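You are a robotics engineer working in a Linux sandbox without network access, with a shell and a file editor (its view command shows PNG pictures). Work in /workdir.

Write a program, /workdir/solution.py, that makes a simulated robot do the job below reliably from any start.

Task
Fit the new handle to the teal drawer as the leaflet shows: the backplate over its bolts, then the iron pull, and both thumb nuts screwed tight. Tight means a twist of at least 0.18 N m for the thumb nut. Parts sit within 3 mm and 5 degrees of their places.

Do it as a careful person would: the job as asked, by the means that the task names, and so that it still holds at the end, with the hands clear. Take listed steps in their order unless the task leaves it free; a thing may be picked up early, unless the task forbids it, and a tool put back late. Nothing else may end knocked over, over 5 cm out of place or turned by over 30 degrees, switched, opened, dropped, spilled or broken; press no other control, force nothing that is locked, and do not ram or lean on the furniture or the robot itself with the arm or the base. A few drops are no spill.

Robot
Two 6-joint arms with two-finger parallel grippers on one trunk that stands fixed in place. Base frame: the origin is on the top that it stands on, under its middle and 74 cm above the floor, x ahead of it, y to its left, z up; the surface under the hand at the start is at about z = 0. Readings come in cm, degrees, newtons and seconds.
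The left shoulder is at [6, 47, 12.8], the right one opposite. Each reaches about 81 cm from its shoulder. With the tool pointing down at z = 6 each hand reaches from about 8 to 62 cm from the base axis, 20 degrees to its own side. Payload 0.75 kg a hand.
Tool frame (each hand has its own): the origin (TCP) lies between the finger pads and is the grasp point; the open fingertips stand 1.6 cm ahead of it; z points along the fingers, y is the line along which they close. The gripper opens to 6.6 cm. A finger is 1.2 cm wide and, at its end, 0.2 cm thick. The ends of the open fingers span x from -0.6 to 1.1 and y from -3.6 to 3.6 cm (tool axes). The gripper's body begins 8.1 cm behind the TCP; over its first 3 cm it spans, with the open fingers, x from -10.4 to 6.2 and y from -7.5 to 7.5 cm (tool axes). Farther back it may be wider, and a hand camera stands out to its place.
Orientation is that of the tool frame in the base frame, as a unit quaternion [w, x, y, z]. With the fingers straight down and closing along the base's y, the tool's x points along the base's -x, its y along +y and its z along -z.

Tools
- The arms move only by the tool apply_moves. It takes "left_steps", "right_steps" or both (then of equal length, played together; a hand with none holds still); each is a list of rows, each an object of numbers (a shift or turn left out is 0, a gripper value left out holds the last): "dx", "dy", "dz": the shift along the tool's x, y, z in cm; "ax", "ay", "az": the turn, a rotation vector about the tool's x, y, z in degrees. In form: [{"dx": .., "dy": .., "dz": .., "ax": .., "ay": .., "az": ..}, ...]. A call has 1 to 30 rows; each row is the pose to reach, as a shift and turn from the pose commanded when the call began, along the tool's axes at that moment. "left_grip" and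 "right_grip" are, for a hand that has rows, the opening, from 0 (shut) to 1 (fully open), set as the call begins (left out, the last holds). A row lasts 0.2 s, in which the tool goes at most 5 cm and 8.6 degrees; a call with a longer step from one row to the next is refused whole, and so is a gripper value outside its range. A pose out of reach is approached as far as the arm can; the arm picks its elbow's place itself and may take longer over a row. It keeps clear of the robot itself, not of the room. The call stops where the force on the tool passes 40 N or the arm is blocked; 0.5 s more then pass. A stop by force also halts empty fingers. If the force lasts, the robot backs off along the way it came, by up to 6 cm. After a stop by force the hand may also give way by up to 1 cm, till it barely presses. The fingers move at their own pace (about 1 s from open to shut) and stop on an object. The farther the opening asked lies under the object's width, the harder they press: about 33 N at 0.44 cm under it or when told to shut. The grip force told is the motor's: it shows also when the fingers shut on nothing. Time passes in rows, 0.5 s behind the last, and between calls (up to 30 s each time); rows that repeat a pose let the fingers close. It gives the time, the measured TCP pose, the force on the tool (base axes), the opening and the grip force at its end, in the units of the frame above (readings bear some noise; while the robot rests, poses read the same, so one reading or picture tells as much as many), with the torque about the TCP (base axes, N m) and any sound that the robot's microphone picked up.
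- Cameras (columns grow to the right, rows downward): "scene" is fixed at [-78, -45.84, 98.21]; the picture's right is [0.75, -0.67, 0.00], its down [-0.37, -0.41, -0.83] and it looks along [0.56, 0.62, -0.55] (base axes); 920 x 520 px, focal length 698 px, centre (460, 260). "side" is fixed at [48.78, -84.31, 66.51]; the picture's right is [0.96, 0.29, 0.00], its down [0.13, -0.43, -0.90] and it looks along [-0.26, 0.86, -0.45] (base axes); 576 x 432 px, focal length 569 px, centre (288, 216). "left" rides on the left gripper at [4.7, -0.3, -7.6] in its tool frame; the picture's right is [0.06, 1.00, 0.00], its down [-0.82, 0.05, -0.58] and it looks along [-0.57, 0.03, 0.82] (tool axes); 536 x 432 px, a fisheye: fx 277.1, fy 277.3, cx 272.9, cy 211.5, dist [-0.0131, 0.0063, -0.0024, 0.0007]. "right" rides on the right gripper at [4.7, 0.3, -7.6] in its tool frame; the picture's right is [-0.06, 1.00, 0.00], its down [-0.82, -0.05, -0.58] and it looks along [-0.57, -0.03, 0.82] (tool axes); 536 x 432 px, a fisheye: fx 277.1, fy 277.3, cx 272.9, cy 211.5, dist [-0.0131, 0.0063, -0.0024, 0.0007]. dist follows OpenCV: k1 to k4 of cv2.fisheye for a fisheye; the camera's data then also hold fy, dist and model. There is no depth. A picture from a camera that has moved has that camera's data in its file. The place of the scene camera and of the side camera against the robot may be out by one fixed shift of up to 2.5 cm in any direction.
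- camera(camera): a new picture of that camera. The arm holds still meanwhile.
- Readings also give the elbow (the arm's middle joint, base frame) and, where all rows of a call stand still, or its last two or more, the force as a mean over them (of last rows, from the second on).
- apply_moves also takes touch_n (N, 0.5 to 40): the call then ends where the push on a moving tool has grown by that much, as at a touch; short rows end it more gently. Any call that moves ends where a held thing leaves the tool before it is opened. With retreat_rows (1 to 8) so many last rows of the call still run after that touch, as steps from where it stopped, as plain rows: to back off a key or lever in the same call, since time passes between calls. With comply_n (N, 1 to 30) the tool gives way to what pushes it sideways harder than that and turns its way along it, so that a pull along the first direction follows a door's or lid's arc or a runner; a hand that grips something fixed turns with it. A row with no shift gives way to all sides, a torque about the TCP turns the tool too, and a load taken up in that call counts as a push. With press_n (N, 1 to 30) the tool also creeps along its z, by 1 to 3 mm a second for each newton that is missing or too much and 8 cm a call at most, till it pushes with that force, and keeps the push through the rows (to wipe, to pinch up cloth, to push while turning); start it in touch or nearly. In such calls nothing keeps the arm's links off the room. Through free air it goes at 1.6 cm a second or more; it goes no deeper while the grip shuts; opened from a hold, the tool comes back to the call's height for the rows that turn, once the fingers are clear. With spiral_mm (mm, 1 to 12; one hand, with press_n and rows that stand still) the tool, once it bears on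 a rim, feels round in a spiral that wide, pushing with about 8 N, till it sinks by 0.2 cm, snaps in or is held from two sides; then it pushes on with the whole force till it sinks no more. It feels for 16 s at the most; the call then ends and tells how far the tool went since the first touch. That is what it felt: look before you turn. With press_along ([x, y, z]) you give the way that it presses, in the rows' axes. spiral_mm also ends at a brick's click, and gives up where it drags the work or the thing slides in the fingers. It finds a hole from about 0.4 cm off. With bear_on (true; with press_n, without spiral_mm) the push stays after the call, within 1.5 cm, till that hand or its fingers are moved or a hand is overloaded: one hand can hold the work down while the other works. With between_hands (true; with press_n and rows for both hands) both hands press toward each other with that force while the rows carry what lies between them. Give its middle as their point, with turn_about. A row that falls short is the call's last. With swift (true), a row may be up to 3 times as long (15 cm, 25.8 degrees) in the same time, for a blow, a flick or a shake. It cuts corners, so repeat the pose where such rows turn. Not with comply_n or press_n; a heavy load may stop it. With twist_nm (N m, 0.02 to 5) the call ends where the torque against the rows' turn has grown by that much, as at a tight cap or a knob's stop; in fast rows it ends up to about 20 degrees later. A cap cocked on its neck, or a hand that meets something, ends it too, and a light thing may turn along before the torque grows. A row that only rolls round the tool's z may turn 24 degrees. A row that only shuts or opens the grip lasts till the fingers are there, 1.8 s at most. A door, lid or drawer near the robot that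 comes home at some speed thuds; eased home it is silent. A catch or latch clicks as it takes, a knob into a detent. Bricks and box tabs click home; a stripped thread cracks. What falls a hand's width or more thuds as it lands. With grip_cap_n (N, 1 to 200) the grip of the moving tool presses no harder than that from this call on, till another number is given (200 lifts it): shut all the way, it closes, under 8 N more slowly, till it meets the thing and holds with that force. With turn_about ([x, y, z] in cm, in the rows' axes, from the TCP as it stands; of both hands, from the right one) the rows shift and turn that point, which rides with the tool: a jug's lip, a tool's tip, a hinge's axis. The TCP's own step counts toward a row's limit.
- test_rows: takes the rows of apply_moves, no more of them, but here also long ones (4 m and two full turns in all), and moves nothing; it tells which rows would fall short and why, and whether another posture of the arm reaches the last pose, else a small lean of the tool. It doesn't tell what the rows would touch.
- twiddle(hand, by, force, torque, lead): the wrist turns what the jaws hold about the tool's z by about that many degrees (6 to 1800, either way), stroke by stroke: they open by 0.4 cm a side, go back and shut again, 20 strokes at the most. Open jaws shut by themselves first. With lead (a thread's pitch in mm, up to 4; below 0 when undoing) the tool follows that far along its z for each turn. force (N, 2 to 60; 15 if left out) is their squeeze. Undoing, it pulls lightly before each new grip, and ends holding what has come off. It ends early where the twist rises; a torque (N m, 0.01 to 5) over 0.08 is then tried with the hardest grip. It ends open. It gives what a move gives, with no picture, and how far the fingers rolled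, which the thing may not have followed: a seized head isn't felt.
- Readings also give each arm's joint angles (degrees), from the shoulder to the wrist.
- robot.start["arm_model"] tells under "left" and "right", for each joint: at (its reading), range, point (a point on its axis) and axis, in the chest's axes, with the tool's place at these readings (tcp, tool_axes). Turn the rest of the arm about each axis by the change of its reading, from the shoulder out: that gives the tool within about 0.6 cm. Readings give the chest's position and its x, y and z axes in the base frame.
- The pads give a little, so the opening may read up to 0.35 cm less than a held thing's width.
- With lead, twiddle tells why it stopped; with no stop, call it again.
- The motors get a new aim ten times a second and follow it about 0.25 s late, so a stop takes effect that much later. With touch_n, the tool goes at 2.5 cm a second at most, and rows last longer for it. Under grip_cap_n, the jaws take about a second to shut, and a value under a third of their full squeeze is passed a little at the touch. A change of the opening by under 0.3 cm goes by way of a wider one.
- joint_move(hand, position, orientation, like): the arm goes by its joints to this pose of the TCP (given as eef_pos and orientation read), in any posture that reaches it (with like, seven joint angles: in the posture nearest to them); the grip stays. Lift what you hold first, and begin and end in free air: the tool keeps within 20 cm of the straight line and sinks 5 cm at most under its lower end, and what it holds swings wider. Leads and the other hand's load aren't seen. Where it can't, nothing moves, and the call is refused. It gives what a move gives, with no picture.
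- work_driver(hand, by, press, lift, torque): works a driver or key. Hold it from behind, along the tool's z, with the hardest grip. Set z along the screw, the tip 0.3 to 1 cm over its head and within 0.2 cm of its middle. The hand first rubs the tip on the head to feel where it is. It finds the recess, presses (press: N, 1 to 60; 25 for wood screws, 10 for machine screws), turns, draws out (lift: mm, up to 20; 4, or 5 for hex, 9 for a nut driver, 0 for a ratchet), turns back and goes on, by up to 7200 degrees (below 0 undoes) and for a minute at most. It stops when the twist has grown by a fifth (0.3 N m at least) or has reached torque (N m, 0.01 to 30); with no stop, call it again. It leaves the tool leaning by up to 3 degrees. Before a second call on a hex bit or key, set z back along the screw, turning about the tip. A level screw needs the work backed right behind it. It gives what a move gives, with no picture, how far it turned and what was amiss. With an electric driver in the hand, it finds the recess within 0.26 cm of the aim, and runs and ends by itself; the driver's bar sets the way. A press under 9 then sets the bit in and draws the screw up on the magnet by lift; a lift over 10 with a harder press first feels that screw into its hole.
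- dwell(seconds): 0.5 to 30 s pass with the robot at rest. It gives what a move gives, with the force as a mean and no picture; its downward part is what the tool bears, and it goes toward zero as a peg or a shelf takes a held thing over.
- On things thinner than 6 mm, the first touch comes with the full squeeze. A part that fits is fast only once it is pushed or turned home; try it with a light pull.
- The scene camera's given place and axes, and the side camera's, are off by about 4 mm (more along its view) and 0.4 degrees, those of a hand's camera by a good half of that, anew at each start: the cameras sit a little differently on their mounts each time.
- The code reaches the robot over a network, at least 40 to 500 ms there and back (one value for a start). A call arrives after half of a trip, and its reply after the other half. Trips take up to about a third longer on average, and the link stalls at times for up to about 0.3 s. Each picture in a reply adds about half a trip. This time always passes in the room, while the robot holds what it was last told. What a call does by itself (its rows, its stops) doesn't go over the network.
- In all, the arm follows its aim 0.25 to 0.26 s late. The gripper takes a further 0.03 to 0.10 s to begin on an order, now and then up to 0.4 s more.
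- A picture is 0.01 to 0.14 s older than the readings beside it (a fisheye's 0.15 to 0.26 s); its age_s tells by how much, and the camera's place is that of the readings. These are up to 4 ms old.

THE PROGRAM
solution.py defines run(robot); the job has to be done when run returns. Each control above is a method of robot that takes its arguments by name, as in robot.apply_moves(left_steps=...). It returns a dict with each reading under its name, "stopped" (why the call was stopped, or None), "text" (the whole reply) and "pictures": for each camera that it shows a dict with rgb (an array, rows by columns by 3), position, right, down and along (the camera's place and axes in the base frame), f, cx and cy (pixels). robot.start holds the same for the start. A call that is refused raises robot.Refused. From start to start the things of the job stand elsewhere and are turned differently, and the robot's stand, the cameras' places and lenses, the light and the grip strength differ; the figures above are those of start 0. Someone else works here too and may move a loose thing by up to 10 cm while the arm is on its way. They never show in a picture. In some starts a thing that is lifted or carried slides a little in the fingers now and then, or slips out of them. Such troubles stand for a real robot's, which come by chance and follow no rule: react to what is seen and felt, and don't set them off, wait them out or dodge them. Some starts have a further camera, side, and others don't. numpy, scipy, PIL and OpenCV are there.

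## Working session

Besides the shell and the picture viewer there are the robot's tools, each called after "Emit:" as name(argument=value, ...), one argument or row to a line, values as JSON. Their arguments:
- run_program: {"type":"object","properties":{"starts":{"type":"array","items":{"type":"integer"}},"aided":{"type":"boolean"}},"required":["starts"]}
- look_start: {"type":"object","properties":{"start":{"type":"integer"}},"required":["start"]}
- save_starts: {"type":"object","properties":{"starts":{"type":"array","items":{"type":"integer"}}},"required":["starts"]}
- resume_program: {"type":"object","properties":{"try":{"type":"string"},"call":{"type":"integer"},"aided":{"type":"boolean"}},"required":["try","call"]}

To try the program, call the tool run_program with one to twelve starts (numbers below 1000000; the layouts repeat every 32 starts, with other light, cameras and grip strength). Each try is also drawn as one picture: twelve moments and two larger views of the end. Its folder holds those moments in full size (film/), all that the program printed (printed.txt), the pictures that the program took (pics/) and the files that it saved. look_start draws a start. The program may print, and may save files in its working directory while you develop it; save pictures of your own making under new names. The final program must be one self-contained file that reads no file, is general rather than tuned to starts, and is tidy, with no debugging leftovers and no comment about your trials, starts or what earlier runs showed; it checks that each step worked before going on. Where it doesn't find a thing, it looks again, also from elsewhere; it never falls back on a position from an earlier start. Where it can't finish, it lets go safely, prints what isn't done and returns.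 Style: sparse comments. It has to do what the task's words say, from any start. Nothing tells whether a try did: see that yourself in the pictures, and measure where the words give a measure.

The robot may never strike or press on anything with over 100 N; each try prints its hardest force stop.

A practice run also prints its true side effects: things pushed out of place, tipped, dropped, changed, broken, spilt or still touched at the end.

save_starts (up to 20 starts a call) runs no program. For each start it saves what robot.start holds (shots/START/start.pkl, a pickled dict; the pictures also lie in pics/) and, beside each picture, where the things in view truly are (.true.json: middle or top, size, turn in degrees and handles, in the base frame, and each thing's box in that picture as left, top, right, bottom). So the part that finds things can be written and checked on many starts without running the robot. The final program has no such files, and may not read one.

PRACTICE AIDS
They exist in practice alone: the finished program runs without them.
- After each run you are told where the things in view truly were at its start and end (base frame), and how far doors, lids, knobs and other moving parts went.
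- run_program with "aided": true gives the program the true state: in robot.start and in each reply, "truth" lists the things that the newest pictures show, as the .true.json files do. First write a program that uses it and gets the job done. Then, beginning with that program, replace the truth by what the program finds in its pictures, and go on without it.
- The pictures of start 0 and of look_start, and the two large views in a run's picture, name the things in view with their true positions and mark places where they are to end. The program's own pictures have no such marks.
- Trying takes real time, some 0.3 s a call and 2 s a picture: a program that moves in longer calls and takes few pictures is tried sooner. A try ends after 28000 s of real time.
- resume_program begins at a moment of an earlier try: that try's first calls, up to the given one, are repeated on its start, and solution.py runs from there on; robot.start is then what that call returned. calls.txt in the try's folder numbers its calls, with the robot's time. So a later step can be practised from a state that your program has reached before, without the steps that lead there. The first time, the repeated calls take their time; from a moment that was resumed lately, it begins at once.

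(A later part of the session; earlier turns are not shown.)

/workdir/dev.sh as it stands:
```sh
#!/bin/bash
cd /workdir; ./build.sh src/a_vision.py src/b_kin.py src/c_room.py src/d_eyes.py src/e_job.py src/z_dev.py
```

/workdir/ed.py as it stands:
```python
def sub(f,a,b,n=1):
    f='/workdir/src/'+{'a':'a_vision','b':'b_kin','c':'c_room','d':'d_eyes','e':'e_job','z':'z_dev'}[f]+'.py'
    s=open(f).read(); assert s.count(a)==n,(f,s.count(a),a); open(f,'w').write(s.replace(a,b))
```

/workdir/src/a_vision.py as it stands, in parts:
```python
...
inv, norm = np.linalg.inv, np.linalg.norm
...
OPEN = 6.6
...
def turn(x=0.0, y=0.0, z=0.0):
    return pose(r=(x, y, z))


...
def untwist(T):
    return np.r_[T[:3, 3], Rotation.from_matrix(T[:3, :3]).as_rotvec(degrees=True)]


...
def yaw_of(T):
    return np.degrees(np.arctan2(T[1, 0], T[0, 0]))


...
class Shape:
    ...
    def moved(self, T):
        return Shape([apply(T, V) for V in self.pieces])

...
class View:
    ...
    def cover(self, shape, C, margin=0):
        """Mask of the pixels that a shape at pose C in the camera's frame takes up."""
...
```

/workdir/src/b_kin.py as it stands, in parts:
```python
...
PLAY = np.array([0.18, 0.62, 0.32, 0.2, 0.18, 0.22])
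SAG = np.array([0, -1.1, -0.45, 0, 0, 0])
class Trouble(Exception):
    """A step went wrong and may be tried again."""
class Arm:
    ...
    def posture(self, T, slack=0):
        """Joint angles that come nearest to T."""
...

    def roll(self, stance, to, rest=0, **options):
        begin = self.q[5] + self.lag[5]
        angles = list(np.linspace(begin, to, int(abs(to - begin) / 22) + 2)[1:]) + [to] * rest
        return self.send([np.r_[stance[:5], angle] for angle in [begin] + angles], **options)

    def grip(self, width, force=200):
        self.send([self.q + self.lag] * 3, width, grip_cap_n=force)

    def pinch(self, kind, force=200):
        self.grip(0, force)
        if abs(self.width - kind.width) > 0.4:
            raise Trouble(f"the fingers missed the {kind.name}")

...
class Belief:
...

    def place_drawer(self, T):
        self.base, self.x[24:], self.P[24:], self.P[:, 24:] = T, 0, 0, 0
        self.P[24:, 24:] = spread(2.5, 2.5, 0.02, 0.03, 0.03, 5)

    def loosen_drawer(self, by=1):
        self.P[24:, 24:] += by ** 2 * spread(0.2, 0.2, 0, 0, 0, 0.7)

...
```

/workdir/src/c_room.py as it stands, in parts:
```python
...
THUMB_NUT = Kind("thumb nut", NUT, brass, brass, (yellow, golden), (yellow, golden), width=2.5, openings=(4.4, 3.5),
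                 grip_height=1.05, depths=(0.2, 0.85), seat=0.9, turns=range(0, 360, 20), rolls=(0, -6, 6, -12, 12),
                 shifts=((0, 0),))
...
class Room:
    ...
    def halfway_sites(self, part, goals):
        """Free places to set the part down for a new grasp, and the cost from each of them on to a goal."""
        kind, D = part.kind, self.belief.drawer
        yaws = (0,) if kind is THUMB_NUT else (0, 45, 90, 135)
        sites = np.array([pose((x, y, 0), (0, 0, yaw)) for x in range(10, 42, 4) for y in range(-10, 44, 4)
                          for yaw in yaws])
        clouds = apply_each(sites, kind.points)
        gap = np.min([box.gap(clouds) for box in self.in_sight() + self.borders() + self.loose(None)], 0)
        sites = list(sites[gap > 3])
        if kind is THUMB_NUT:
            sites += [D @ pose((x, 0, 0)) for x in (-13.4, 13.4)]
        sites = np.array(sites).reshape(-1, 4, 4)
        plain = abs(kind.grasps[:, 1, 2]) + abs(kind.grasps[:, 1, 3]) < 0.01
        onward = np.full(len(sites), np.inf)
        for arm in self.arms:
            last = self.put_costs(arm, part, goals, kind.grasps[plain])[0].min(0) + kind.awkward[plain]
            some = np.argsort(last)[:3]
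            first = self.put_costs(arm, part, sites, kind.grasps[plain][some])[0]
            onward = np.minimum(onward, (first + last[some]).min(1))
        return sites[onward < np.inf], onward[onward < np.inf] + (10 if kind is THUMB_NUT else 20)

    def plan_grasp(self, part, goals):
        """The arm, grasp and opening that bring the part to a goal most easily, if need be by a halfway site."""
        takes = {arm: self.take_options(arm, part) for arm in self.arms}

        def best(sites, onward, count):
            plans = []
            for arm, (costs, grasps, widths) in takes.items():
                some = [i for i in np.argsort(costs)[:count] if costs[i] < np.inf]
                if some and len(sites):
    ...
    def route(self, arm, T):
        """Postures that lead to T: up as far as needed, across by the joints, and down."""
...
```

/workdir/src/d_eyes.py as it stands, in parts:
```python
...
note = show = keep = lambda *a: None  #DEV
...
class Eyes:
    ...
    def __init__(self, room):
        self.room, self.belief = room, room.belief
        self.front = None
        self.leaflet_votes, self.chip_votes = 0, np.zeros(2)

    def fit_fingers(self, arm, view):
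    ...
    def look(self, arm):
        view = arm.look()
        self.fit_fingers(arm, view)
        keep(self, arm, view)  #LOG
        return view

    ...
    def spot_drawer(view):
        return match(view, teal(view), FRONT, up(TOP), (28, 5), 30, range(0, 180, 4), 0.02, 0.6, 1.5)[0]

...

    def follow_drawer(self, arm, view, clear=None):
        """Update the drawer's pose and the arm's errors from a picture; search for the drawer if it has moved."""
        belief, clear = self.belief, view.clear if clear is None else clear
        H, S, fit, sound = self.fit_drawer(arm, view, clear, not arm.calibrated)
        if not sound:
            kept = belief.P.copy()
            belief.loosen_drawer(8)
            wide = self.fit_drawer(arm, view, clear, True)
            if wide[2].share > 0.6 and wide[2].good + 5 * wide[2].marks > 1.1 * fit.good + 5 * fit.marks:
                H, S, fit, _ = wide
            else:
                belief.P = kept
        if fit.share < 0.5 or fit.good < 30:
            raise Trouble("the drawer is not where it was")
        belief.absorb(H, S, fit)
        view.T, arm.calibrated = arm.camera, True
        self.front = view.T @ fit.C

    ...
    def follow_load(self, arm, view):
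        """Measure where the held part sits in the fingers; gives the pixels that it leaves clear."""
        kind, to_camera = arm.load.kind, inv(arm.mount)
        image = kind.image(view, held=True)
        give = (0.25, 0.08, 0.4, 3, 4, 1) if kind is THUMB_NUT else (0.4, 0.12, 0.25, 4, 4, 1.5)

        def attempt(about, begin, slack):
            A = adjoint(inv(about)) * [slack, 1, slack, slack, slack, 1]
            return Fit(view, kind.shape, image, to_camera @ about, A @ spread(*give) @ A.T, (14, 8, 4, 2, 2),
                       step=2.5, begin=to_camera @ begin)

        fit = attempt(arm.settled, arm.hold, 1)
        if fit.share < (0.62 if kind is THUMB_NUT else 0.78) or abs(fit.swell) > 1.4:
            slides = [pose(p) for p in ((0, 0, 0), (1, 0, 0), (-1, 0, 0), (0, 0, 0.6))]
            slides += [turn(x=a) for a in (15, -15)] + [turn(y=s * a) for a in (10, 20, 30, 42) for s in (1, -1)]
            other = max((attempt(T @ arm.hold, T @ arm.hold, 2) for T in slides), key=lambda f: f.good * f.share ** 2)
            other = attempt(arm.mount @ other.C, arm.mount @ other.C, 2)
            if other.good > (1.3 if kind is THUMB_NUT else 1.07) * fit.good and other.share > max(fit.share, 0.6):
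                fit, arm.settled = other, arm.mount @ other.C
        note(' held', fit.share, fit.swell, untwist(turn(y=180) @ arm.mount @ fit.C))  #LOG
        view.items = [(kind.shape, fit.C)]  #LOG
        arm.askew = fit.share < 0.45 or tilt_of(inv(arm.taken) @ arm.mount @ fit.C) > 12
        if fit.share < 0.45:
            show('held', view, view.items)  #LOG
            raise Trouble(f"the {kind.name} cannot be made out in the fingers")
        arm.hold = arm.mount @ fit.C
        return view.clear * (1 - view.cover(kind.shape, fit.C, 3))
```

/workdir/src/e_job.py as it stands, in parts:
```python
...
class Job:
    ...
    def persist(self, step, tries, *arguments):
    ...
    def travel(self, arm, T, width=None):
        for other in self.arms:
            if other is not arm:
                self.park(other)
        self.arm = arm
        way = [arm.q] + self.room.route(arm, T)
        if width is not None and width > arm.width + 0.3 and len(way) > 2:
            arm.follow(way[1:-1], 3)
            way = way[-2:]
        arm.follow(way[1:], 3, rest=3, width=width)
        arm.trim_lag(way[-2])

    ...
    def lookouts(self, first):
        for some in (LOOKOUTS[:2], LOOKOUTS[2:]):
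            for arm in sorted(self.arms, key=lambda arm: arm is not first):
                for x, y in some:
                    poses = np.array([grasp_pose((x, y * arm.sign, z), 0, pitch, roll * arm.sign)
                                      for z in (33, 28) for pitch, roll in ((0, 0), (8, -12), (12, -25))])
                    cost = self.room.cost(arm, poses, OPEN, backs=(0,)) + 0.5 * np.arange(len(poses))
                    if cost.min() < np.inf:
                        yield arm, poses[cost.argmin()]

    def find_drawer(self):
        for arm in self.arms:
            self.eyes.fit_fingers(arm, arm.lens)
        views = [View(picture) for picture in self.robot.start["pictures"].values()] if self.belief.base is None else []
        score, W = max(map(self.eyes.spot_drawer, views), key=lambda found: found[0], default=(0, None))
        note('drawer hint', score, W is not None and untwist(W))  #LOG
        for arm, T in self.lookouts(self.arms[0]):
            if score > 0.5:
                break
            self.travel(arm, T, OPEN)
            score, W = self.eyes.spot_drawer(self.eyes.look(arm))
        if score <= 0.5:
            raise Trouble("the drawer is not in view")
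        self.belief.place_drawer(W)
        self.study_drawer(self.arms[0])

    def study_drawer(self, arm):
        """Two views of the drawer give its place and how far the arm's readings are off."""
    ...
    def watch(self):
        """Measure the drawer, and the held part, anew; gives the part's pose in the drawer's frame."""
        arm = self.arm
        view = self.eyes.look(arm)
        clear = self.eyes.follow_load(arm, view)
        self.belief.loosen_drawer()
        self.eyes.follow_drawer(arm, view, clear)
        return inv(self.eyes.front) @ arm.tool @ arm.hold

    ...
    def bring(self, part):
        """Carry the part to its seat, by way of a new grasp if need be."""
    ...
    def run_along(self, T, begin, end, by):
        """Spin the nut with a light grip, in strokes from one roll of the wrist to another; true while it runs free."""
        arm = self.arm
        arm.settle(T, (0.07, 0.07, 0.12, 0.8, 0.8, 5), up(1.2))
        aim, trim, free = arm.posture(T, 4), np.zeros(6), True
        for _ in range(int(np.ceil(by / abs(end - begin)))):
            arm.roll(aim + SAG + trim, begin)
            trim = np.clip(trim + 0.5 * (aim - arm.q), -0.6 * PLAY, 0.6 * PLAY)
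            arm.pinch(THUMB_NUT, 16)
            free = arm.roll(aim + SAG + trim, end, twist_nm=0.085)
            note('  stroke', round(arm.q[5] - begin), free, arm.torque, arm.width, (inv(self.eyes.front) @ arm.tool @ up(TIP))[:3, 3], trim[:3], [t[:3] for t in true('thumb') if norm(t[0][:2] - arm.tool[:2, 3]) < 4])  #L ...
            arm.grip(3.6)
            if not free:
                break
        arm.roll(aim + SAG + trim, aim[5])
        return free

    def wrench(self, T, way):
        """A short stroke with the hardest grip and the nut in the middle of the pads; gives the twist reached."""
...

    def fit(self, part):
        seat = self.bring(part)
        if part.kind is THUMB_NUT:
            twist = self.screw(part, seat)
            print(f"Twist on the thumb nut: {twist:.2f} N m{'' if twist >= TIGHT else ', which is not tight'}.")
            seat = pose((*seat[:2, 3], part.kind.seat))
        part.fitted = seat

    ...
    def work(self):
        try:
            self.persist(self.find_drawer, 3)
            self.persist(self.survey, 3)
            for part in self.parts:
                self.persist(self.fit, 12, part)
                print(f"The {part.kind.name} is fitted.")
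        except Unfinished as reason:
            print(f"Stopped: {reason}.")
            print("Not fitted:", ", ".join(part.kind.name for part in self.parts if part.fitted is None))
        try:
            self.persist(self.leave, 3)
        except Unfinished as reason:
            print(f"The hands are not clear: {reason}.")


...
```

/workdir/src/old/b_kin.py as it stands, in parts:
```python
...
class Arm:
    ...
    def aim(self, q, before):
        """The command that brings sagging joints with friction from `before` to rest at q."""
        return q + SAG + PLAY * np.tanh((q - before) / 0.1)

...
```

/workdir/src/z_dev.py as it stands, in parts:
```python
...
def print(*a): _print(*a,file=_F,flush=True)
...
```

```bash
cd /workdir && cat > t31.py <<'E'
import pickle,glob,sys,numpy as np
for R in sorted(sum([glob.glob(f'runs/{int(a):03d}_*') for a in sys.argv[1:]],[])):
    L=pickle.load(open(R+'/log.pkl','rb')); last={}; ev=[]
    for i,(n,kw,r) in enumerate(L):
        for t in r.get('truth',[]):
            p=np.array(t['centre']); nm=t['name']
            if 'thumb' in nm: continue
            near=min(np.linalg.norm(p-np.array(x[s+'_eef_pos'])) for s in('left','right') for x in (r,L[i-1][2]) if s+'_eef_pos' in x) if any('left_eef_pos' in x for x in (r,L[i-1][2])) else 99
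            if nm in last and np.linalg.norm(p-last[nm])>2.5 and (near>6 or 'drawer' in nm): ev.append(f"{i}:{nm[:8]} {np.linalg.norm(p-last[nm]):.0f}")
            last[nm]=p
    print(R[5:],ev[:6])
E
python3 t31.py 22 23 24 27 2>&1 | cut -c1-170; cat src/a_vision.py | sed -n 1,400p | grep -n "^def \|^class \|^[A-Z]" | head -60
```

```text
022_start0 ['0:covered  6', '0:covered  11', '0:covered  8', '0:covered  6', '0:covered  11', '0:covered  6']
022_start1 ['0:covered  6', '0:covered  11', '0:covered  8', '0:covered  6', '0:covered  11', '0:covered  6']
022_start2 ['0:covered  6', '0:covered  6', '0:covered  13', '0:covered  6', '0:covered  11', '0:covered  17']
022_start3 ['0:covered  6', '0:covered  6', '0:covered  6', '1:covered  18', '1:covered  6', '1:covered  8']
022_start4 ['0:covered  6', '0:covered  11', '0:covered  8', '0:covered  6', '0:covered  11', '0:covered  6']
022_start5 ['0:covered  6', '0:covered  11', '0:covered  8', '0:covered  6', '0:covered  11', '0:covered  6']
022_start6 ['0:covered  6', '0:covered  11', '0:covered  8', '0:covered  6', '0:covered  11', '0:covered  6']
022_start7 ['0:covered  6', '0:covered  6', '0:covered  6', '1:covered  18', '1:covered  6', '1:covered  8']
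023_start1 ['0:covered  6', '0:covered  11', '0:covered  8', '0:covered  6', '0:covered  11', '0:covered  6']
023_start2 ['0:covered  6', '0:covered  6', '0:covered  13', '0:covered  6', '0:covered  11', '0:covered  17']
023_start3 ['0:covered  6', '0:covered  6', '0:covered  6', '1:covered  18', '1:covered  6', '1:covered  8']
023_start4 ['0:covered  6', '0:covered  11', '0:covered  8', '0:covered  6', '0:covered  11', '0:covered  6']
023_start6 ['0:covered  6', '0:covered  11', '0:covered  8', '0:covered  6', '0:covered  11', '0:covered  6']
023_start7 ['0:covered  6', '0:covered  6', '0:covered  6', '1:covered  18', '1:covered  6', '1:covered  8']
024_start10 ['0:covered  6', '0:covered  11', '0:covered  8', '0:covered  6', '0:covered  11', '0:covered  6']
024_start11 ['0:covered  6', '0:covered  6', '0:covered  6', '0:covered  18', '0:covered  6', '0:covered  6']
024_start12 ['0:covered  6', '0:covered  11', '0:covered  17', '0:covered  13', '0:covered  6', '0:covered  11']
024_start13 ['0:covered  6', '0:covered  6', '0:covered  6', '1:covered  18', '1:covered  6', '1:covered  8']
024_start14 ['0:covered  6', '0:covered  11', '0:covered  8', '0:covered  6', '0:covered  11', '0:covered  6']
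024_start4 ['0:covered  6', '0:covered  11', '0:covered  8', '0:covered  6', '0:covered  11', '0:covered  6']
024_start8 ['0:covered  6', '0:covered  11', '0:covered  8', '0:covered  6', '0:covered  11', '0:covered  6']
024_start9 ['0:covered  6', '0:covered  11', '0:covered  17', '0:covered  13', '0:covered  6', '0:covered  6']
027_start12 ['0:covered  6', '0:covered  11', '0:covered  17', '0:covered  13', '0:covered  6', '0:covered  11']
027_start17 ['0:covered  6', '0:covered  11', '0:covered  8', '0:covered  6', '0:covered  11', '0:leaflet 76']
027_start20 ['0:covered  6', '0:covered  11', '0:covered  6', '0:covered  13', '0:covered  6', '0:covered  11']
027_start23 ['0:covered  6', '0:covered  6', '0:covered  13', '0:covered  6', '0:covered  11', '0:covered  17']
027_start31 ['0:covered  6', '0:covered  6', '0:covered  6', '0:covered  18', '0:covered  6', '0:covered  6']
027_start4 ['0:covered  6', '0:covered  11', '0:covered  8', '0:covered  6', '0:covered  11', '0:covered  6']
13:TOP = 14.95
14:SPAN = 8.0
15:BOLT = 1.95
16:TIP = 1.56
17:OPEN = 6.6
22:def pose(p=(0, 0, 0), r=(0, 0, 0)):
29:def turn(x=0.0, y=0.0, z=0.0):
33:def twist(v):
37:def untwist(T):
41:def apply(T, P):
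45:def apply_each(T, P):
49:def up(z):
53:def adjoint(T):
60:def unit(v):
64:def yaw_of(T):
68:def tilt_of(T):
72:def wrap(a):
76:def spread(*sigma):
82:def prism(corners, low, high):
86:def lathe(profile, T=np.eye(4), n=24):
91:def mirrored(corners):
95:class Shape:
155:def both_ends(pieces):
159:BAR = 3.27
160:FRONT = Shape([np.vstack([prism(mirrored([(16 - i, 5.6 - i), (i - 16, 5.6 - i)]), -1.6, z)
162:CHIPS = np.array([(-2.41, -3.07, 0), (-0.64, 3.07, 0), (15.16, -0.58, 0), (-13.88, 0.73, 0), (6.2, 1.19, 0),
166:BOLTS = Shape(both_ends([lathe([(0.3, 0), (0.3, BOLT - 0.08), (0.22, BOLT)], pose((SPAN, 0, 0)), 12)]))
167:PLATE = Shape([prism(mirrored([(10.8, 0.7), (9.4, 2), (-9.4, 2), (-10.8, 0.7)]), 0, 0.4)],
169:PULL = Shape([lathe([(0.42, -3.3), (0.7, -2.8), (0.7, 2.8), (0.42, 3.3)], pose((0, 0, BAR), (0, 90, 0)))]
175:NUT = Shape([lathe([(0.75, 0), (1.28, 0.57), (1.28, 1.38), (0.8, 1.53), (0.2, 1.6)], n=36)], creases=[(1.24, 1.39)])
178:def fingers(width):
187:def sample(image, uv):
194:class View:
239:class Fit:
310:def likeliest(view, shape, image, C, prior, clear, depth):
325:def chips(view, C, clear):
346:def match(view, image, shape, rest, middle, radius, yaws, floor, cell=0.25, ring=0.8, count=1, clear=None):
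```

```bash
cd /workdir && sed -i "s/if 'thumb' in nm: continue/if not any(k in nm for k in ('backplate','iron pull','drawer')): continue/" t31.py && python3 t31.py 21 22 23 24 27 2>&1 | grep -v "\[\]" | cut -c1-170; sed -n 1,30p src/a_vision.py; sed -n 95,388p src/a_vision.py
```

```text
022_start1 ['189:enamel b 3', '189:iron pul 3']
022_start4 ['49:iron pul 6']
023_start4 ['152:iron pul 24']
023_start6 ['43:iron pul 10']
024_start12 ['62:iron pul 6']
024_start4 ['61:iron pul 24']
027_start20 ['27:enamel b 7']
027_start31 ['329:painted  4', '329:enamel b 4', '329:iron pul 4', '344:painted  3', '344:enamel b 3', '344:iron pul 3']
027_start4 ['162:painted  10']
import itertools
from dataclasses import dataclass
from typing import Callable

import cv2
import numpy as np
from scipy import ndimage as ndi
from scipy.spatial.transform import Rotation

inv, norm = np.linalg.inv, np.linalg.norm

# Lengths are in cm and angles in degrees. Poses are 4 x 4 matrices.
TOP = 14.95
SPAN = 8.0
BOLT = 1.95
TIP = 1.56
OPEN = 6.6


# ---------------------------------------------------------------- geometry

def pose(p=(0, 0, 0), r=(0, 0, 0)):
    T = np.eye(4)
    T[:3, :3] = cv2.Rodrigues(np.radians(np.asarray(r, float)))[0]
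    T[:3, 3] = p
    return T


def turn(x=0.0, y=0.0, z=0.0):
    return pose(r=(x, y, z))
class Shape:
    """A union of convex pieces, with round through holes (x, radius, low, high) and round creases (radius, z)."""

    def __init__(self, pieces, holes=(), creases=(), sharp_above=-99):
        self.pieces, self.holes, self.creases, self.sharp_above = pieces, holes, creases, sharp_above

    def moved(self, T):
        return Shape([apply(T, V) for V in self.pieces])

    def hulls(self, eye):
        for V in self.pieces:
            D = unit(V - eye)
            w = unit(unit(D.max(0) + D.min(0)) + unit(np.clip(eye, V.min(0), V.max(0)) - eye))
            u = unit(np.cross(w, np.eye(3)[np.argmin(abs(w))]))
            flat = np.c_[D @ u, D @ np.cross(w, u)] / np.maximum(D @ w, 0.02)[:, None]
            yield V[cv2.convexHull(flat.astype(np.float32), returnPoints=False)[:, 0]]

    @staticmethod
    def walk(hull, eye, step):
        ahead = np.roll(hull, -1, 0)
        length = norm(unit(ahead - eye) - unit(hull - eye), axis=1)
        ends = np.cumsum(length)
        n = max(12, int(ends[-1] / step))
        at = (np.arange(n) + 0.5) * ends[-1] / n
        k = np.searchsorted(ends, at)
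        t = 1 - (ends[k] - at) / length[k]
        a, b = (1 - t) / norm(hull[k] - eye, axis=1), t / norm(ahead[k] - eye, axis=1)
        return hull[k] + (b / (a + b))[:, None] * (ahead - hull)[k], unit(ahead - hull)[k]

    def outline(self, eye, step):
        """Points of the silhouette seen from eye, and their outward directions."""
        hulls = list(self.hulls(eye))
        walls = [unit(np.cross(H - eye, np.roll(H, -1, 0) - eye)) for H in hulls]
        points, outward = [], []

        def covers(P, slack):
            return np.array([(unit(P - eye) @ W.T).min(1) > slack for W in walls])

        for i, H in enumerate(hulls):
            P, along = self.walk(H, eye, step)
            free = ~np.delete(covers(P, -0.004), i, 0).any(0) & (P[:, 2] > self.sharp_above)
            points.append(P[free])
            outward.append(unit(np.cross(along, P - eye))[free])
        for x, r, low, high in self.holes:
            rim = lathe([(1, 0)], n=20)
            near, far = (high, low) if eye[2] > low else (low, high)
            for z, other in ((near, far), (far, near)):
                P = rim * r + [x, 0, z]
                Q = P + (P - eye) * (other - z) / (z - eye[2])
                free = (np.hypot(Q[:, 0] - x, Q[:, 1]) < r) & (covers(P, 0).sum(0) < 2)
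                points.append(P[free])
                outward.append(-rim[free])
        for r, z in self.creases:
            rim = lathe([(1, 0)], n=int(2 * np.pi * r / norm(eye) / step) + 1)
            rim = rim[(unit(eye - rim * r - [0, 0, z]) * rim).sum(1) > 0.012 * norm(eye)]
            points.append(rim * r + [0, 0, z])
            outward.append(rim)
        return np.vstack(points), np.vstack(outward)


def both_ends(pieces):
    return [V * [s, 1, 1] for V in pieces for s in (1, -1)]


BAR = 3.27
FRONT = Shape([np.vstack([prism(mirrored([(16 - i, 5.6 - i), (i - 16, 5.6 - i)]), -1.6, z)
                          for i, z in ((0, -0.17), (0.05, -0.05), (0.17, 0))])], sharp_above=-0.5)
CHIPS = np.array([(-2.41, -3.07, 0), (-0.64, 3.07, 0), (15.16, -0.58, 0), (-13.88, 0.73, 0), (6.2, 1.19, 0),
                  (11.28, -4.28, 0), (1.04, -5.11, 0), (-9.76, -0.7, 0), (-11.38, 4.71, 0), (-15.29, -3.3, 0),
                  (1.29, 2.81, 0), (-15.11, 1.03, 0), (3.98, 0.83, 0), (13.86, 2.25, 0), (0.84, -2.15, 0),
                  (-5.62, 2.9, 0), (-8.41, 3.16, 0), (-10.49, 2.06, 0)])
BOLTS = Shape(both_ends([lathe([(0.3, 0), (0.3, BOLT - 0.08), (0.22, BOLT)], pose((SPAN, 0, 0)), 12)]))
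PLATE = Shape([prism(mirrored([(10.8, 0.7), (9.4, 2), (-9.4, 2), (-10.8, 0.7)]), 0, 0.4)],
              [(s * SPAN, 0.35, 0, 0.4) for s in (1, -1)])
PULL = Shape([lathe([(0.42, -3.3), (0.7, -2.8), (0.7, 2.8), (0.42, 3.3)], pose((0, 0, BAR), (0, 90, 0)))]
             + both_ends([prism(mirrored([(9.2, 0.5), (8, 1.2), (4.1, 0.8), (3.6, 0.4)]), 0, 0.4),
                          np.vstack([lathe([(0.42, 0)], pose(p), 12) for p in ((4.25, 0, 0.4), (3.95, 0, 2.5))]),
                          np.vstack([lathe([(0.42, 0)], pose(p, (0, a, 0)), 12) for p, a in
                                     (((3.95, 0, 2.5), 0), ((3.7, 0, 3.05), -45), ((3.2, 0, BAR), -90))])]),
             [(s * SPAN, 0.35, 0, 0.4) for s in (1, -1)])
NUT = Shape([lathe([(0.75, 0), (1.28, 0.57), (1.28, 1.38), (0.8, 1.53), (0.2, 1.6)], n=36)], creases=[(1.24, 1.39)])


def fingers(width):
    blade = [(0.84, 0.02, TIP), (-0.155, 0.02, TIP), (0.84, 0.2, TIP), (2.0, 2.0, -3.6), (-2.13, 0.52, -4.6)]
    root = prism([(2.8, 1.2), (2.8, 6), (-2.4, 0.6), (-2.4, 6)], -7, -4.2)
    pieces = [(np.array(V) + [0, width / 2, 0]) * [1, s, 1] for V in (blade, root) for s in (1, -1)]
    return Shape(pieces, sharp_above=-1.8)


# ---------------------------------------------------------------- pictures

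def sample(image, uv):
    if not len(uv):
        return np.zeros(uv.shape[:-1])
    flat = np.asarray(uv, np.float32).reshape(len(uv), -1, 2)
    return cv2.remap(image, flat[..., 0], flat[..., 1], cv2.INTER_LINEAR).reshape(uv.shape[:-1] + image.shape[2:])


class View:
    def __init__(self, picture):
        self.rgb = np.asarray(picture["rgb"], np.float32)
        self.r, self.g, self.b = cv2.split(self.rgb)
        self.f = np.array([picture["f"], picture.get("fy", picture["f"])])
        self.c = np.array([picture["cx"], picture["cy"]])
        self.k = picture["dist"] if picture.get("model") == "fisheye" else None
        u, _, vt = np.linalg.svd(np.c_[picture["right"], picture["down"], picture["along"]])
        self.T = pose(picture["position"])
        self.T[:3, :3] = u @ vt
        self.clear = np.zeros(self.r.shape, np.float32)
        self.clear[1:-1, 1:-1] = 1
        if self.k is not None:
            y, x = np.indices(self.r.shape)
            self.clear *= np.hypot(x - self.c[0], y - self.c[1]) < 1.04 * self.f[0]

    def bend(self, t):
        return t * (1 + sum(k * t ** (2 * i + 2) for i, k in enumerate(self.k)))

    def pixels(self, P):
        if self.k is None:
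            return P[..., :2] / np.maximum(P[..., 2:], 1e-3) * self.f + self.c
        r = np.hypot(P[..., 0], P[..., 1]) + 1e-9
        return P[..., :2] * (self.bend(np.minimum(np.arctan2(r, P[..., 2]), 1.7)) / r)[..., None] * self.f + self.c

    def rays(self, uv):
        m = (np.asarray(uv, float) - self.c) / self.f
        r = norm(m, axis=-1, keepdims=True) + 1e-9
        t = np.arctan(r) if self.k is None else r
        for _ in range(0 if self.k is None else 4):
            t = t - self.bend(t) + r
        return np.concatenate([m * np.sin(t) / r, np.cos(t)], -1)

    def cover(self, shape, C, margin=0):
        """Mask of the pixels that a shape at pose C in the camera's frame takes up."""
        mask = np.zeros(self.r.shape, np.uint8)
        eye = inv(C)[:3, 3]
        for H in shape.hulls(eye):
            uv = self.pixels(apply(C, shape.walk(H, eye, 2 / self.f[0])[0]))
            cv2.fillPoly(mask, [np.round(uv * 8).astype(np.int32)], 1, shift=3)
        if margin:
            mask = cv2.dilate(mask, cv2.getStructuringElement(cv2.MORPH_ELLIPSE, (2 * margin + 1,) * 2))
        return mask.astype(np.float32)


class Fit:
    """Pose C of a shape in the camera's frame, from the edges where a channel of `image` falls off outward.

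    The prior and the resulting covariance are over a twist in the shape's own frame. `riders` are further
    (shape, image, clear) that move with it; `swell` is how many pixels its outline shows inside the true one.
    """

    def __init__(self, view, shape, image, C, prior, reaches, clear=None, marks=None, least=3.0, step=4.0,
                 begin=None, riders=()):
        self.view = view
        layers = [(shape, image, view.clear if clear is None else clear), *riders]
        size = 6 + len(layers)
        weight, x = np.eye(size) / 0.5 ** 2, np.zeros(size)
        weight[:6, :6] = inv(prior)
        if begin is not None:
            x[:6] = untwist(inv(C) @ begin)
        for reach in reaches:
            self.C = C @ twist(x)
            edges = [self.edges(*layer, reach, least, step) for layer in layers]
            P, normal, found, strong = map(np.concatenate, zip(*edges))
            owner = np.repeat(np.eye(len(layers)), [len(e[0]) for e in edges], 0)
            seen = owner.sum(0)
            P, normal, found, owner = P[strong], normal[strong], found[strong], owner[strong]
            if marks and reach <= 6:
                M, uv = marks(self.C)
                P, found = np.vstack([P, M, M]), np.vstack([found, uv, uv])
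                normal = np.vstack([normal, np.repeat(np.eye(2), len(M), 0)])
                owner = np.vstack([owner, np.zeros((2 * len(M), len(layers)))])
            edge = owner.any(1)
            noise = np.where(edge, max(1.2, reach / 2) * (2 - owner[:, 0]), 0.4)

            def misfit(x):
                return ((view.pixels(apply(C @ twist(x), P)) - found) * normal).sum(1) + owner @ x[6:]

            for width in (1, 0.6, 0.4, 0.3, 0.25):
                r = misfit(x)
                J = np.array([(misfit(x + d) - r) / 1e-3 for d in np.eye(size) * 1e-3]).T
                w = 1 / (1 + (r / max(0.8, width * reach)) ** 2) ** 2 / noise ** 2
                info = J.T @ (w[:, None] * J) + weight
                x = x - np.linalg.solve(info, J.T @ (w * r) + weight @ x)
        r = misfit(x)
        self.C, self.shift, self.swell, self.cov = C @ twist(x), x[:6], x[6], inv(info)[:6, :6]
        good = owner[abs(r) < 1.2].sum(0)
        self.good, self.seen, self.share = int(good.sum()), int(seen.sum()), good[0] / max(seen[0], 1)
        self.layers = (good, seen, x[6:])  #LOG
        self.marks = int((abs(r[~edge]) < 1.0).sum()) // 2

    def edges(self, shape, image, clear, reach, least, step):
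        view = self.view
        P, out = shape.outline(inv(self.C)[:3, 3], step / view.f[0])
        uv = view.pixels(apply(self.C, P))
        along = np.cross(out, unit(P - inv(self.C)[:3, 3]))
        on_rim = (out[:, 2] == 0)[:, None]
        along = np.where(on_rim, np.cross(out, [0, 0, 1]), along)
        normal = unit(view.pixels(apply(self.C, P + 0.01 * along)) - uv)[:, ::-1] * [1, -1]
        normal *= np.sign(((view.pixels(apply(self.C, P + 0.01 * out)) - uv) * normal).sum(1))[:, None]
        s = np.arange(-reach - 3, reach + 3.1, 0.5)
        line = uv[:, None] + s[None, :, None] * normal[:, None]
        slope = -2 * ndi.gaussian_filter1d(sample(image, line), 1.6, axis=1, order=1, mode="nearest")
        slope = np.atleast_3d(slope).max(2)
        usable = ndi.minimum_filter1d(sample(clear, line), 7, axis=1) > 0.99
        peak = slope >= ndi.maximum_filter1d(slope, 3, axis=1)
        score = slope * usable * peak * (abs(s) <= reach) * (1 - 0.4 * (s / reach) ** 2)
        k = np.clip(score.argmax(1), 1, len(s) - 2)
        a, b, c = (slope[np.arange(len(k)), k + d] for d in (-1, 0, 1))
        at = s[k] + 0.25 * (a - c) / np.minimum(a - 2 * b + c, -1e-6)
        strong = score.max(1) > least
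        keep = usable[:, len(s) // 2]
        return P[keep], normal[keep], (uv + at[:, None] * normal)[keep], strong[keep]


def likeliest(view, shape, image, C, prior, clear, depth):
    """Of poses drawn from the prior, the one with the highest values just inside its outline and the lowest outside."""
    P, out = Shape(shape.pieces).outline(inv(C)[:3, 3], 7 / view.f[0])
    out = unit(out * [1, 1, 0])
    draws = np.random.default_rng(0).standard_normal((1200, 6)) @ np.linalg.cholesky(prior).T
    best = np.zeros((1, 6))
    for scale in (1.4, 0.6, 0.3, 0.15):
        x = best[np.arange(len(draws)) % len(best)] + scale * draws
        T = C @ np.array([twist(v) for v in x])
        inner, outer = (view.pixels(apply_each(T, P + s * depth * max(scale, 0.3) * out)) for s in (-1, 1))
        score = ((sample(image, inner) - sample(image, outer)) * sample(clear, inner) * sample(clear, outer)).sum(1)
        best = x[np.argsort(-score)[:10]]
    return C @ twist(best[0])


def chips(view, C, clear):
    """Middles of the paint chips on the drawer's front, in its frame."""
    cell = 0.05
    x, y = np.meshgrid(np.arange(-16, 16, cell), np.arange(-5.6, 5.6, cell))
    grid = np.stack([x, y, 0 * x], -1)
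    uv = view.pixels(apply(C, grid))
    teal = cv2.GaussianBlur(sample((view.g + view.b) / 2 - 0.7 * view.r, uv), (0, 0), 1.2)
    paint = cv2.blur(cv2.morphologyEx(teal, cv2.MORPH_CLOSE, np.ones((25, 25))), (9, 9))
    bare = 1 - teal / np.maximum(paint, 10)
    hidden = ndi.maximum_filter(sample(clear, uv) < 0.99, 5, mode="constant", cval=1)
    labels, _ = ndi.label(bare > 0.22)
    found = []
    for i, box in enumerate(ndi.find_objects(labels)):
        blob = labels[box] == i + 1
        peak = bare[box][blob].max()
        if peak > 0.36 and blob.sum() < 600 and not hidden[box][blob].any():
            w = np.clip(bare[box] - 0.2, 0, None) * blob
            found.append(np.tensordot(w, grid[box], 2) / w.sum())
    return np.array(found).reshape(-1, 3)


def match(view, image, shape, rest, middle, radius, yaws, floor, cell=0.25, ring=0.8, count=1, clear=None):
    """Likeliest places of a shape that rests on a level, as (score, pose)."""
    clear = view.clear if clear is None else clear
    pieces = [apply(rest, V) for V in shape.pieces]
    half = int((max(norm(V[:, :2], axis=1).max() for V in pieces) + ring) / cell) + 1
    n = int(radius / cell)
    x, y = np.meshgrid(*[m + np.arange(-n - half, n + half + 1) * cell for m in middle[:2]])
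    heights = np.array([V[:, 2].max() - 0.4 for V in pieces])
    upper = heights > heights.min() + 1.5
    layers = []
    for chosen in (upper, ~upper):
        if chosen.any():
            uv = view.pixels(apply(inv(view.T), np.stack([x, y, 0 * x + heights[chosen].mean() + 0.2], -1)))
            seen, value = sample(clear, uv), sample(image, uv)
            layers.append(([V for V, c in zip(pieces, chosen) if c], seen, seen * value, seen * value ** 2))
    disc = cv2.getStructuringElement(cv2.MORPH_ELLIPSE, (2 * int(ring / cell) + 1,) * 2)
    best, best_yaw = np.full((2 * n + 1,) * 2, -1.0), np.zeros((2 * n + 1,) * 2)
    for yaw in yaws:
        sums, area = 0, 0
        for group, seen, value, square in layers:
            inside = np.zeros((2 * half + 1,) * 2, np.uint8)
            for V in group:
                corners = np.round((apply(turn(z=yaw), V)[:, :2] / cell + half) * 8).astype(np.int32)
                cv2.fillConvexPoly(inside, cv2.convexHull(corners), 1, shift=3)
            whole, inside = cv2.dilate(inside, disc).astype(np.float32), inside.astype(np.float32)
            area += inside.sum()
            sums = sums + np.array([cv2.matchTemplate(a, b, cv2.TM_CCORR) for a, b in (
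                (seen, inside), (seen, whole), (value, inside), (value, whole), (square, whole))], float)
        n_in, n_all, s_in, s_all, s_sq = sums
        n_all = np.maximum(n_all, 1)
        part, mean = np.clip(n_in / n_all, 0.02, 0.98), s_all / n_all
        variance = np.maximum(s_sq / n_all - mean ** 2, 0) + floor ** 2
        score = (s_in - n_in * mean) / n_all / np.sqrt(part * (1 - part) * variance)
        score *= np.clip(n_in / area / 0.6, 0, 1) ** 0.5
        best_yaw[score > best] = yaw
        best = np.maximum(best, score)
    found = []
    for _ in range(count):
        i, j = np.unravel_index(best.argmax(), best.shape)
        place = (x[i + half, j + half], y[i + half, j + half], 0)
        found.append((best[i, j], pose(place, (0, 0, best_yaw[i, j])) @ rest))
        cv2.circle(best, (int(j), int(i)), int(2.4 / cell), -1, -1)
    return found
```

```bash
cd /workdir && python3 - <<'E'
from ed import sub
sub('e','''        aim, trim, free = arm.posture(T, 4), np.zeros(6), True
        for _ in range(int(np.ceil(by / abs(end - begin)))):
            arm.roll(aim + SAG + trim, begin)
            trim = np.clip(trim + 0.5 * (aim - arm.q), -0.6 * PLAY, 0.6 * PLAY)
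            arm.pinch(THUMB_NUT, 16)
            free = arm.roll(aim + SAG + trim, end, twist_nm=0.085)
''','''        aim, trim, free = arm.posture(T, 4), np.zeros(6), True
        for _ in range(int(np.ceil(by / abs(end - begin)))):
            stance = aim + SAG + trim
            arm.roll(stance, begin)
            trim = np.clip(trim + 0.5 * (aim - arm.q), -0.6 * PLAY, 0.6 * PLAY)
            arm.pinch(THUMB_NUT, 16)
            free = arm.roll(stance, end, pace=12, twist_nm=0.08)
            centred = abs(arm.width - THUMB_NUT.width) < 0.2
''')
sub('e','''            arm.grip(3.6)
            if not free:
                break
        arm.roll(aim + SAG + trim, aim[5])
''','''            arm.grip(3.6)
            if not centred:
                raise Trouble("the thumb nut has rolled off the pads")
            if not free:
                break
        arm.roll(stance, aim[5])
''')
sub('b','''    def roll(self, stance, to, rest=0, **options):
        begin = self.q[5] + self.lag[5]
        angles = list(np.linspace(begin, to, int(abs(to - begin) / 22) + 2)[1:]) + [to] * rest''','''    def roll(self, stance, to, pace=22, rest=0, **options):
        begin = self.q[5] + self.lag[5]
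        angles = list(np.linspace(begin, to, int(abs(to - begin) / pace) + 2)[1:]) + [to] * rest''')
# load mask inside follow_drawer
sub('d','''    def follow_drawer(self, arm, view, clear=None):
        """Update the drawer's pose and the arm's errors from a picture; search for the drawer if it has moved."""
        belief, clear = self.belief, view.clear if clear is None else clear
''','''    def follow_drawer(self, arm, view):
        """Update the drawer's pose and the arm's errors from a picture; search for the drawer if it has moved."""
        belief, clear = self.belief, view.clear
        if arm.load:
            clear = clear * (1 - view.cover(arm.load.kind.shape, inv(arm.mount) @ arm.hold, 3))
''')
sub('d','''        if fit.share < 0.5 or fit.good < 30:
            raise Trouble("the drawer is not where it was")
''','''        self.lost = fit.share < 0.5 or fit.good < 30
        if self.lost:
            raise Trouble("the drawer is not where it was")
''')
sub('d','''        self.front = None
''','''        self.front, self.lost = None, True
''')
sub('d','''        arm.hold = arm.mount @ fit.C
        return view.clear * (1 - view.cover(kind.shape, fit.C, 3))
''','''        arm.hold = arm.mount @ fit.C
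''')
sub('e','''        clear = self.eyes.follow_load(arm, view)
        self.belief.loosen_drawer()
        self.eyes.follow_drawer(arm, view, clear)
''','''        self.eyes.follow_load(arm, view)
        self.belief.loosen_drawer()
        self.eyes.follow_drawer(arm, view)
''')
sub('e','''        self.arm = arm
        way = [arm.q] + self.room.route(arm, T)
''','''        self.arm, width = arm, None if arm.load else width
        way = [arm.q] + self.room.route(arm, T)
''')
sub('e','''            for arm in sorted(self.arms, key=lambda arm: arm is not first):
                for x, y in some:''','''            for arm in [first] if first.load else sorted(self.arms, key=lambda arm: arm is not first):
                for x, y in some:''')
sub('e','''        for arm in self.arms:
            self.eyes.fit_fingers(arm, arm.lens)
        views = [View(picture) for picture in self.robot.start["pictures"].values()] if self.belief.base is None else []
        score, W = max(map(self.eyes.spot_drawer, views), key=lambda found: found[0], default=(0, None))
        note('drawer hint', score, W is not None and untwist(W))  #LOG
        for arm, T in self.lookouts(self.arms[0]):
            if score > 0.5:
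                break
            self.travel(arm, T, OPEN)
            score, W = self.eyes.spot_drawer(self.eyes.look(arm))
        if score <= 0.5:
            raise Trouble("the drawer is not in view")
        self.belief.place_drawer(W)
        self.study_drawer(self.arms[0])
''','''        score, W = max(map(self.eyes.spot_drawer, views), key=lambda found: found[0], default=(0, None))
        note('drawer hint', score, W is not None and untwist(W))  #LOG
        for arm, T in self.lookouts(self.arm):
            if score > 0.5:
                break
            self.travel(arm, T, OPEN)
            score, W = self.eyes.spot_drawer(self.eyes.look(arm))
        if score <= 0.5:
            raise Trouble("the drawer is not in view")
        self.belief.place_drawer(W)
        self.study_drawer(self.arm)
''')
sub('e','''    def find_drawer(self):''','''    def find_drawer(self, views=()):''')
sub('e','''        try:
            self.persist(self.find_drawer, 3)
''','''        for arm in self.arms:
            self.eyes.fit_fingers(arm, arm.lens)
        try:
            self.persist(self.find_drawer, 3, map(View, self.robot.start["pictures"].values()))
''')
sub('e','''    def fit(self, part):
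        seat = self.bring(part)
''','''    def fit(self, part):
        if self.eyes.lost:
            self.find_drawer()
        seat = self.bring(part)
''')
sub('b','''    def place_drawer(self, T):
''','''    def place_drawer(self, T):
        if self.base is not None and abs(yaw_of(inv(self.drawer) @ T)) > 90:
            T = T @ turn(z=180)
''')
E
./dev.sh && echo built
```

```text
built
```

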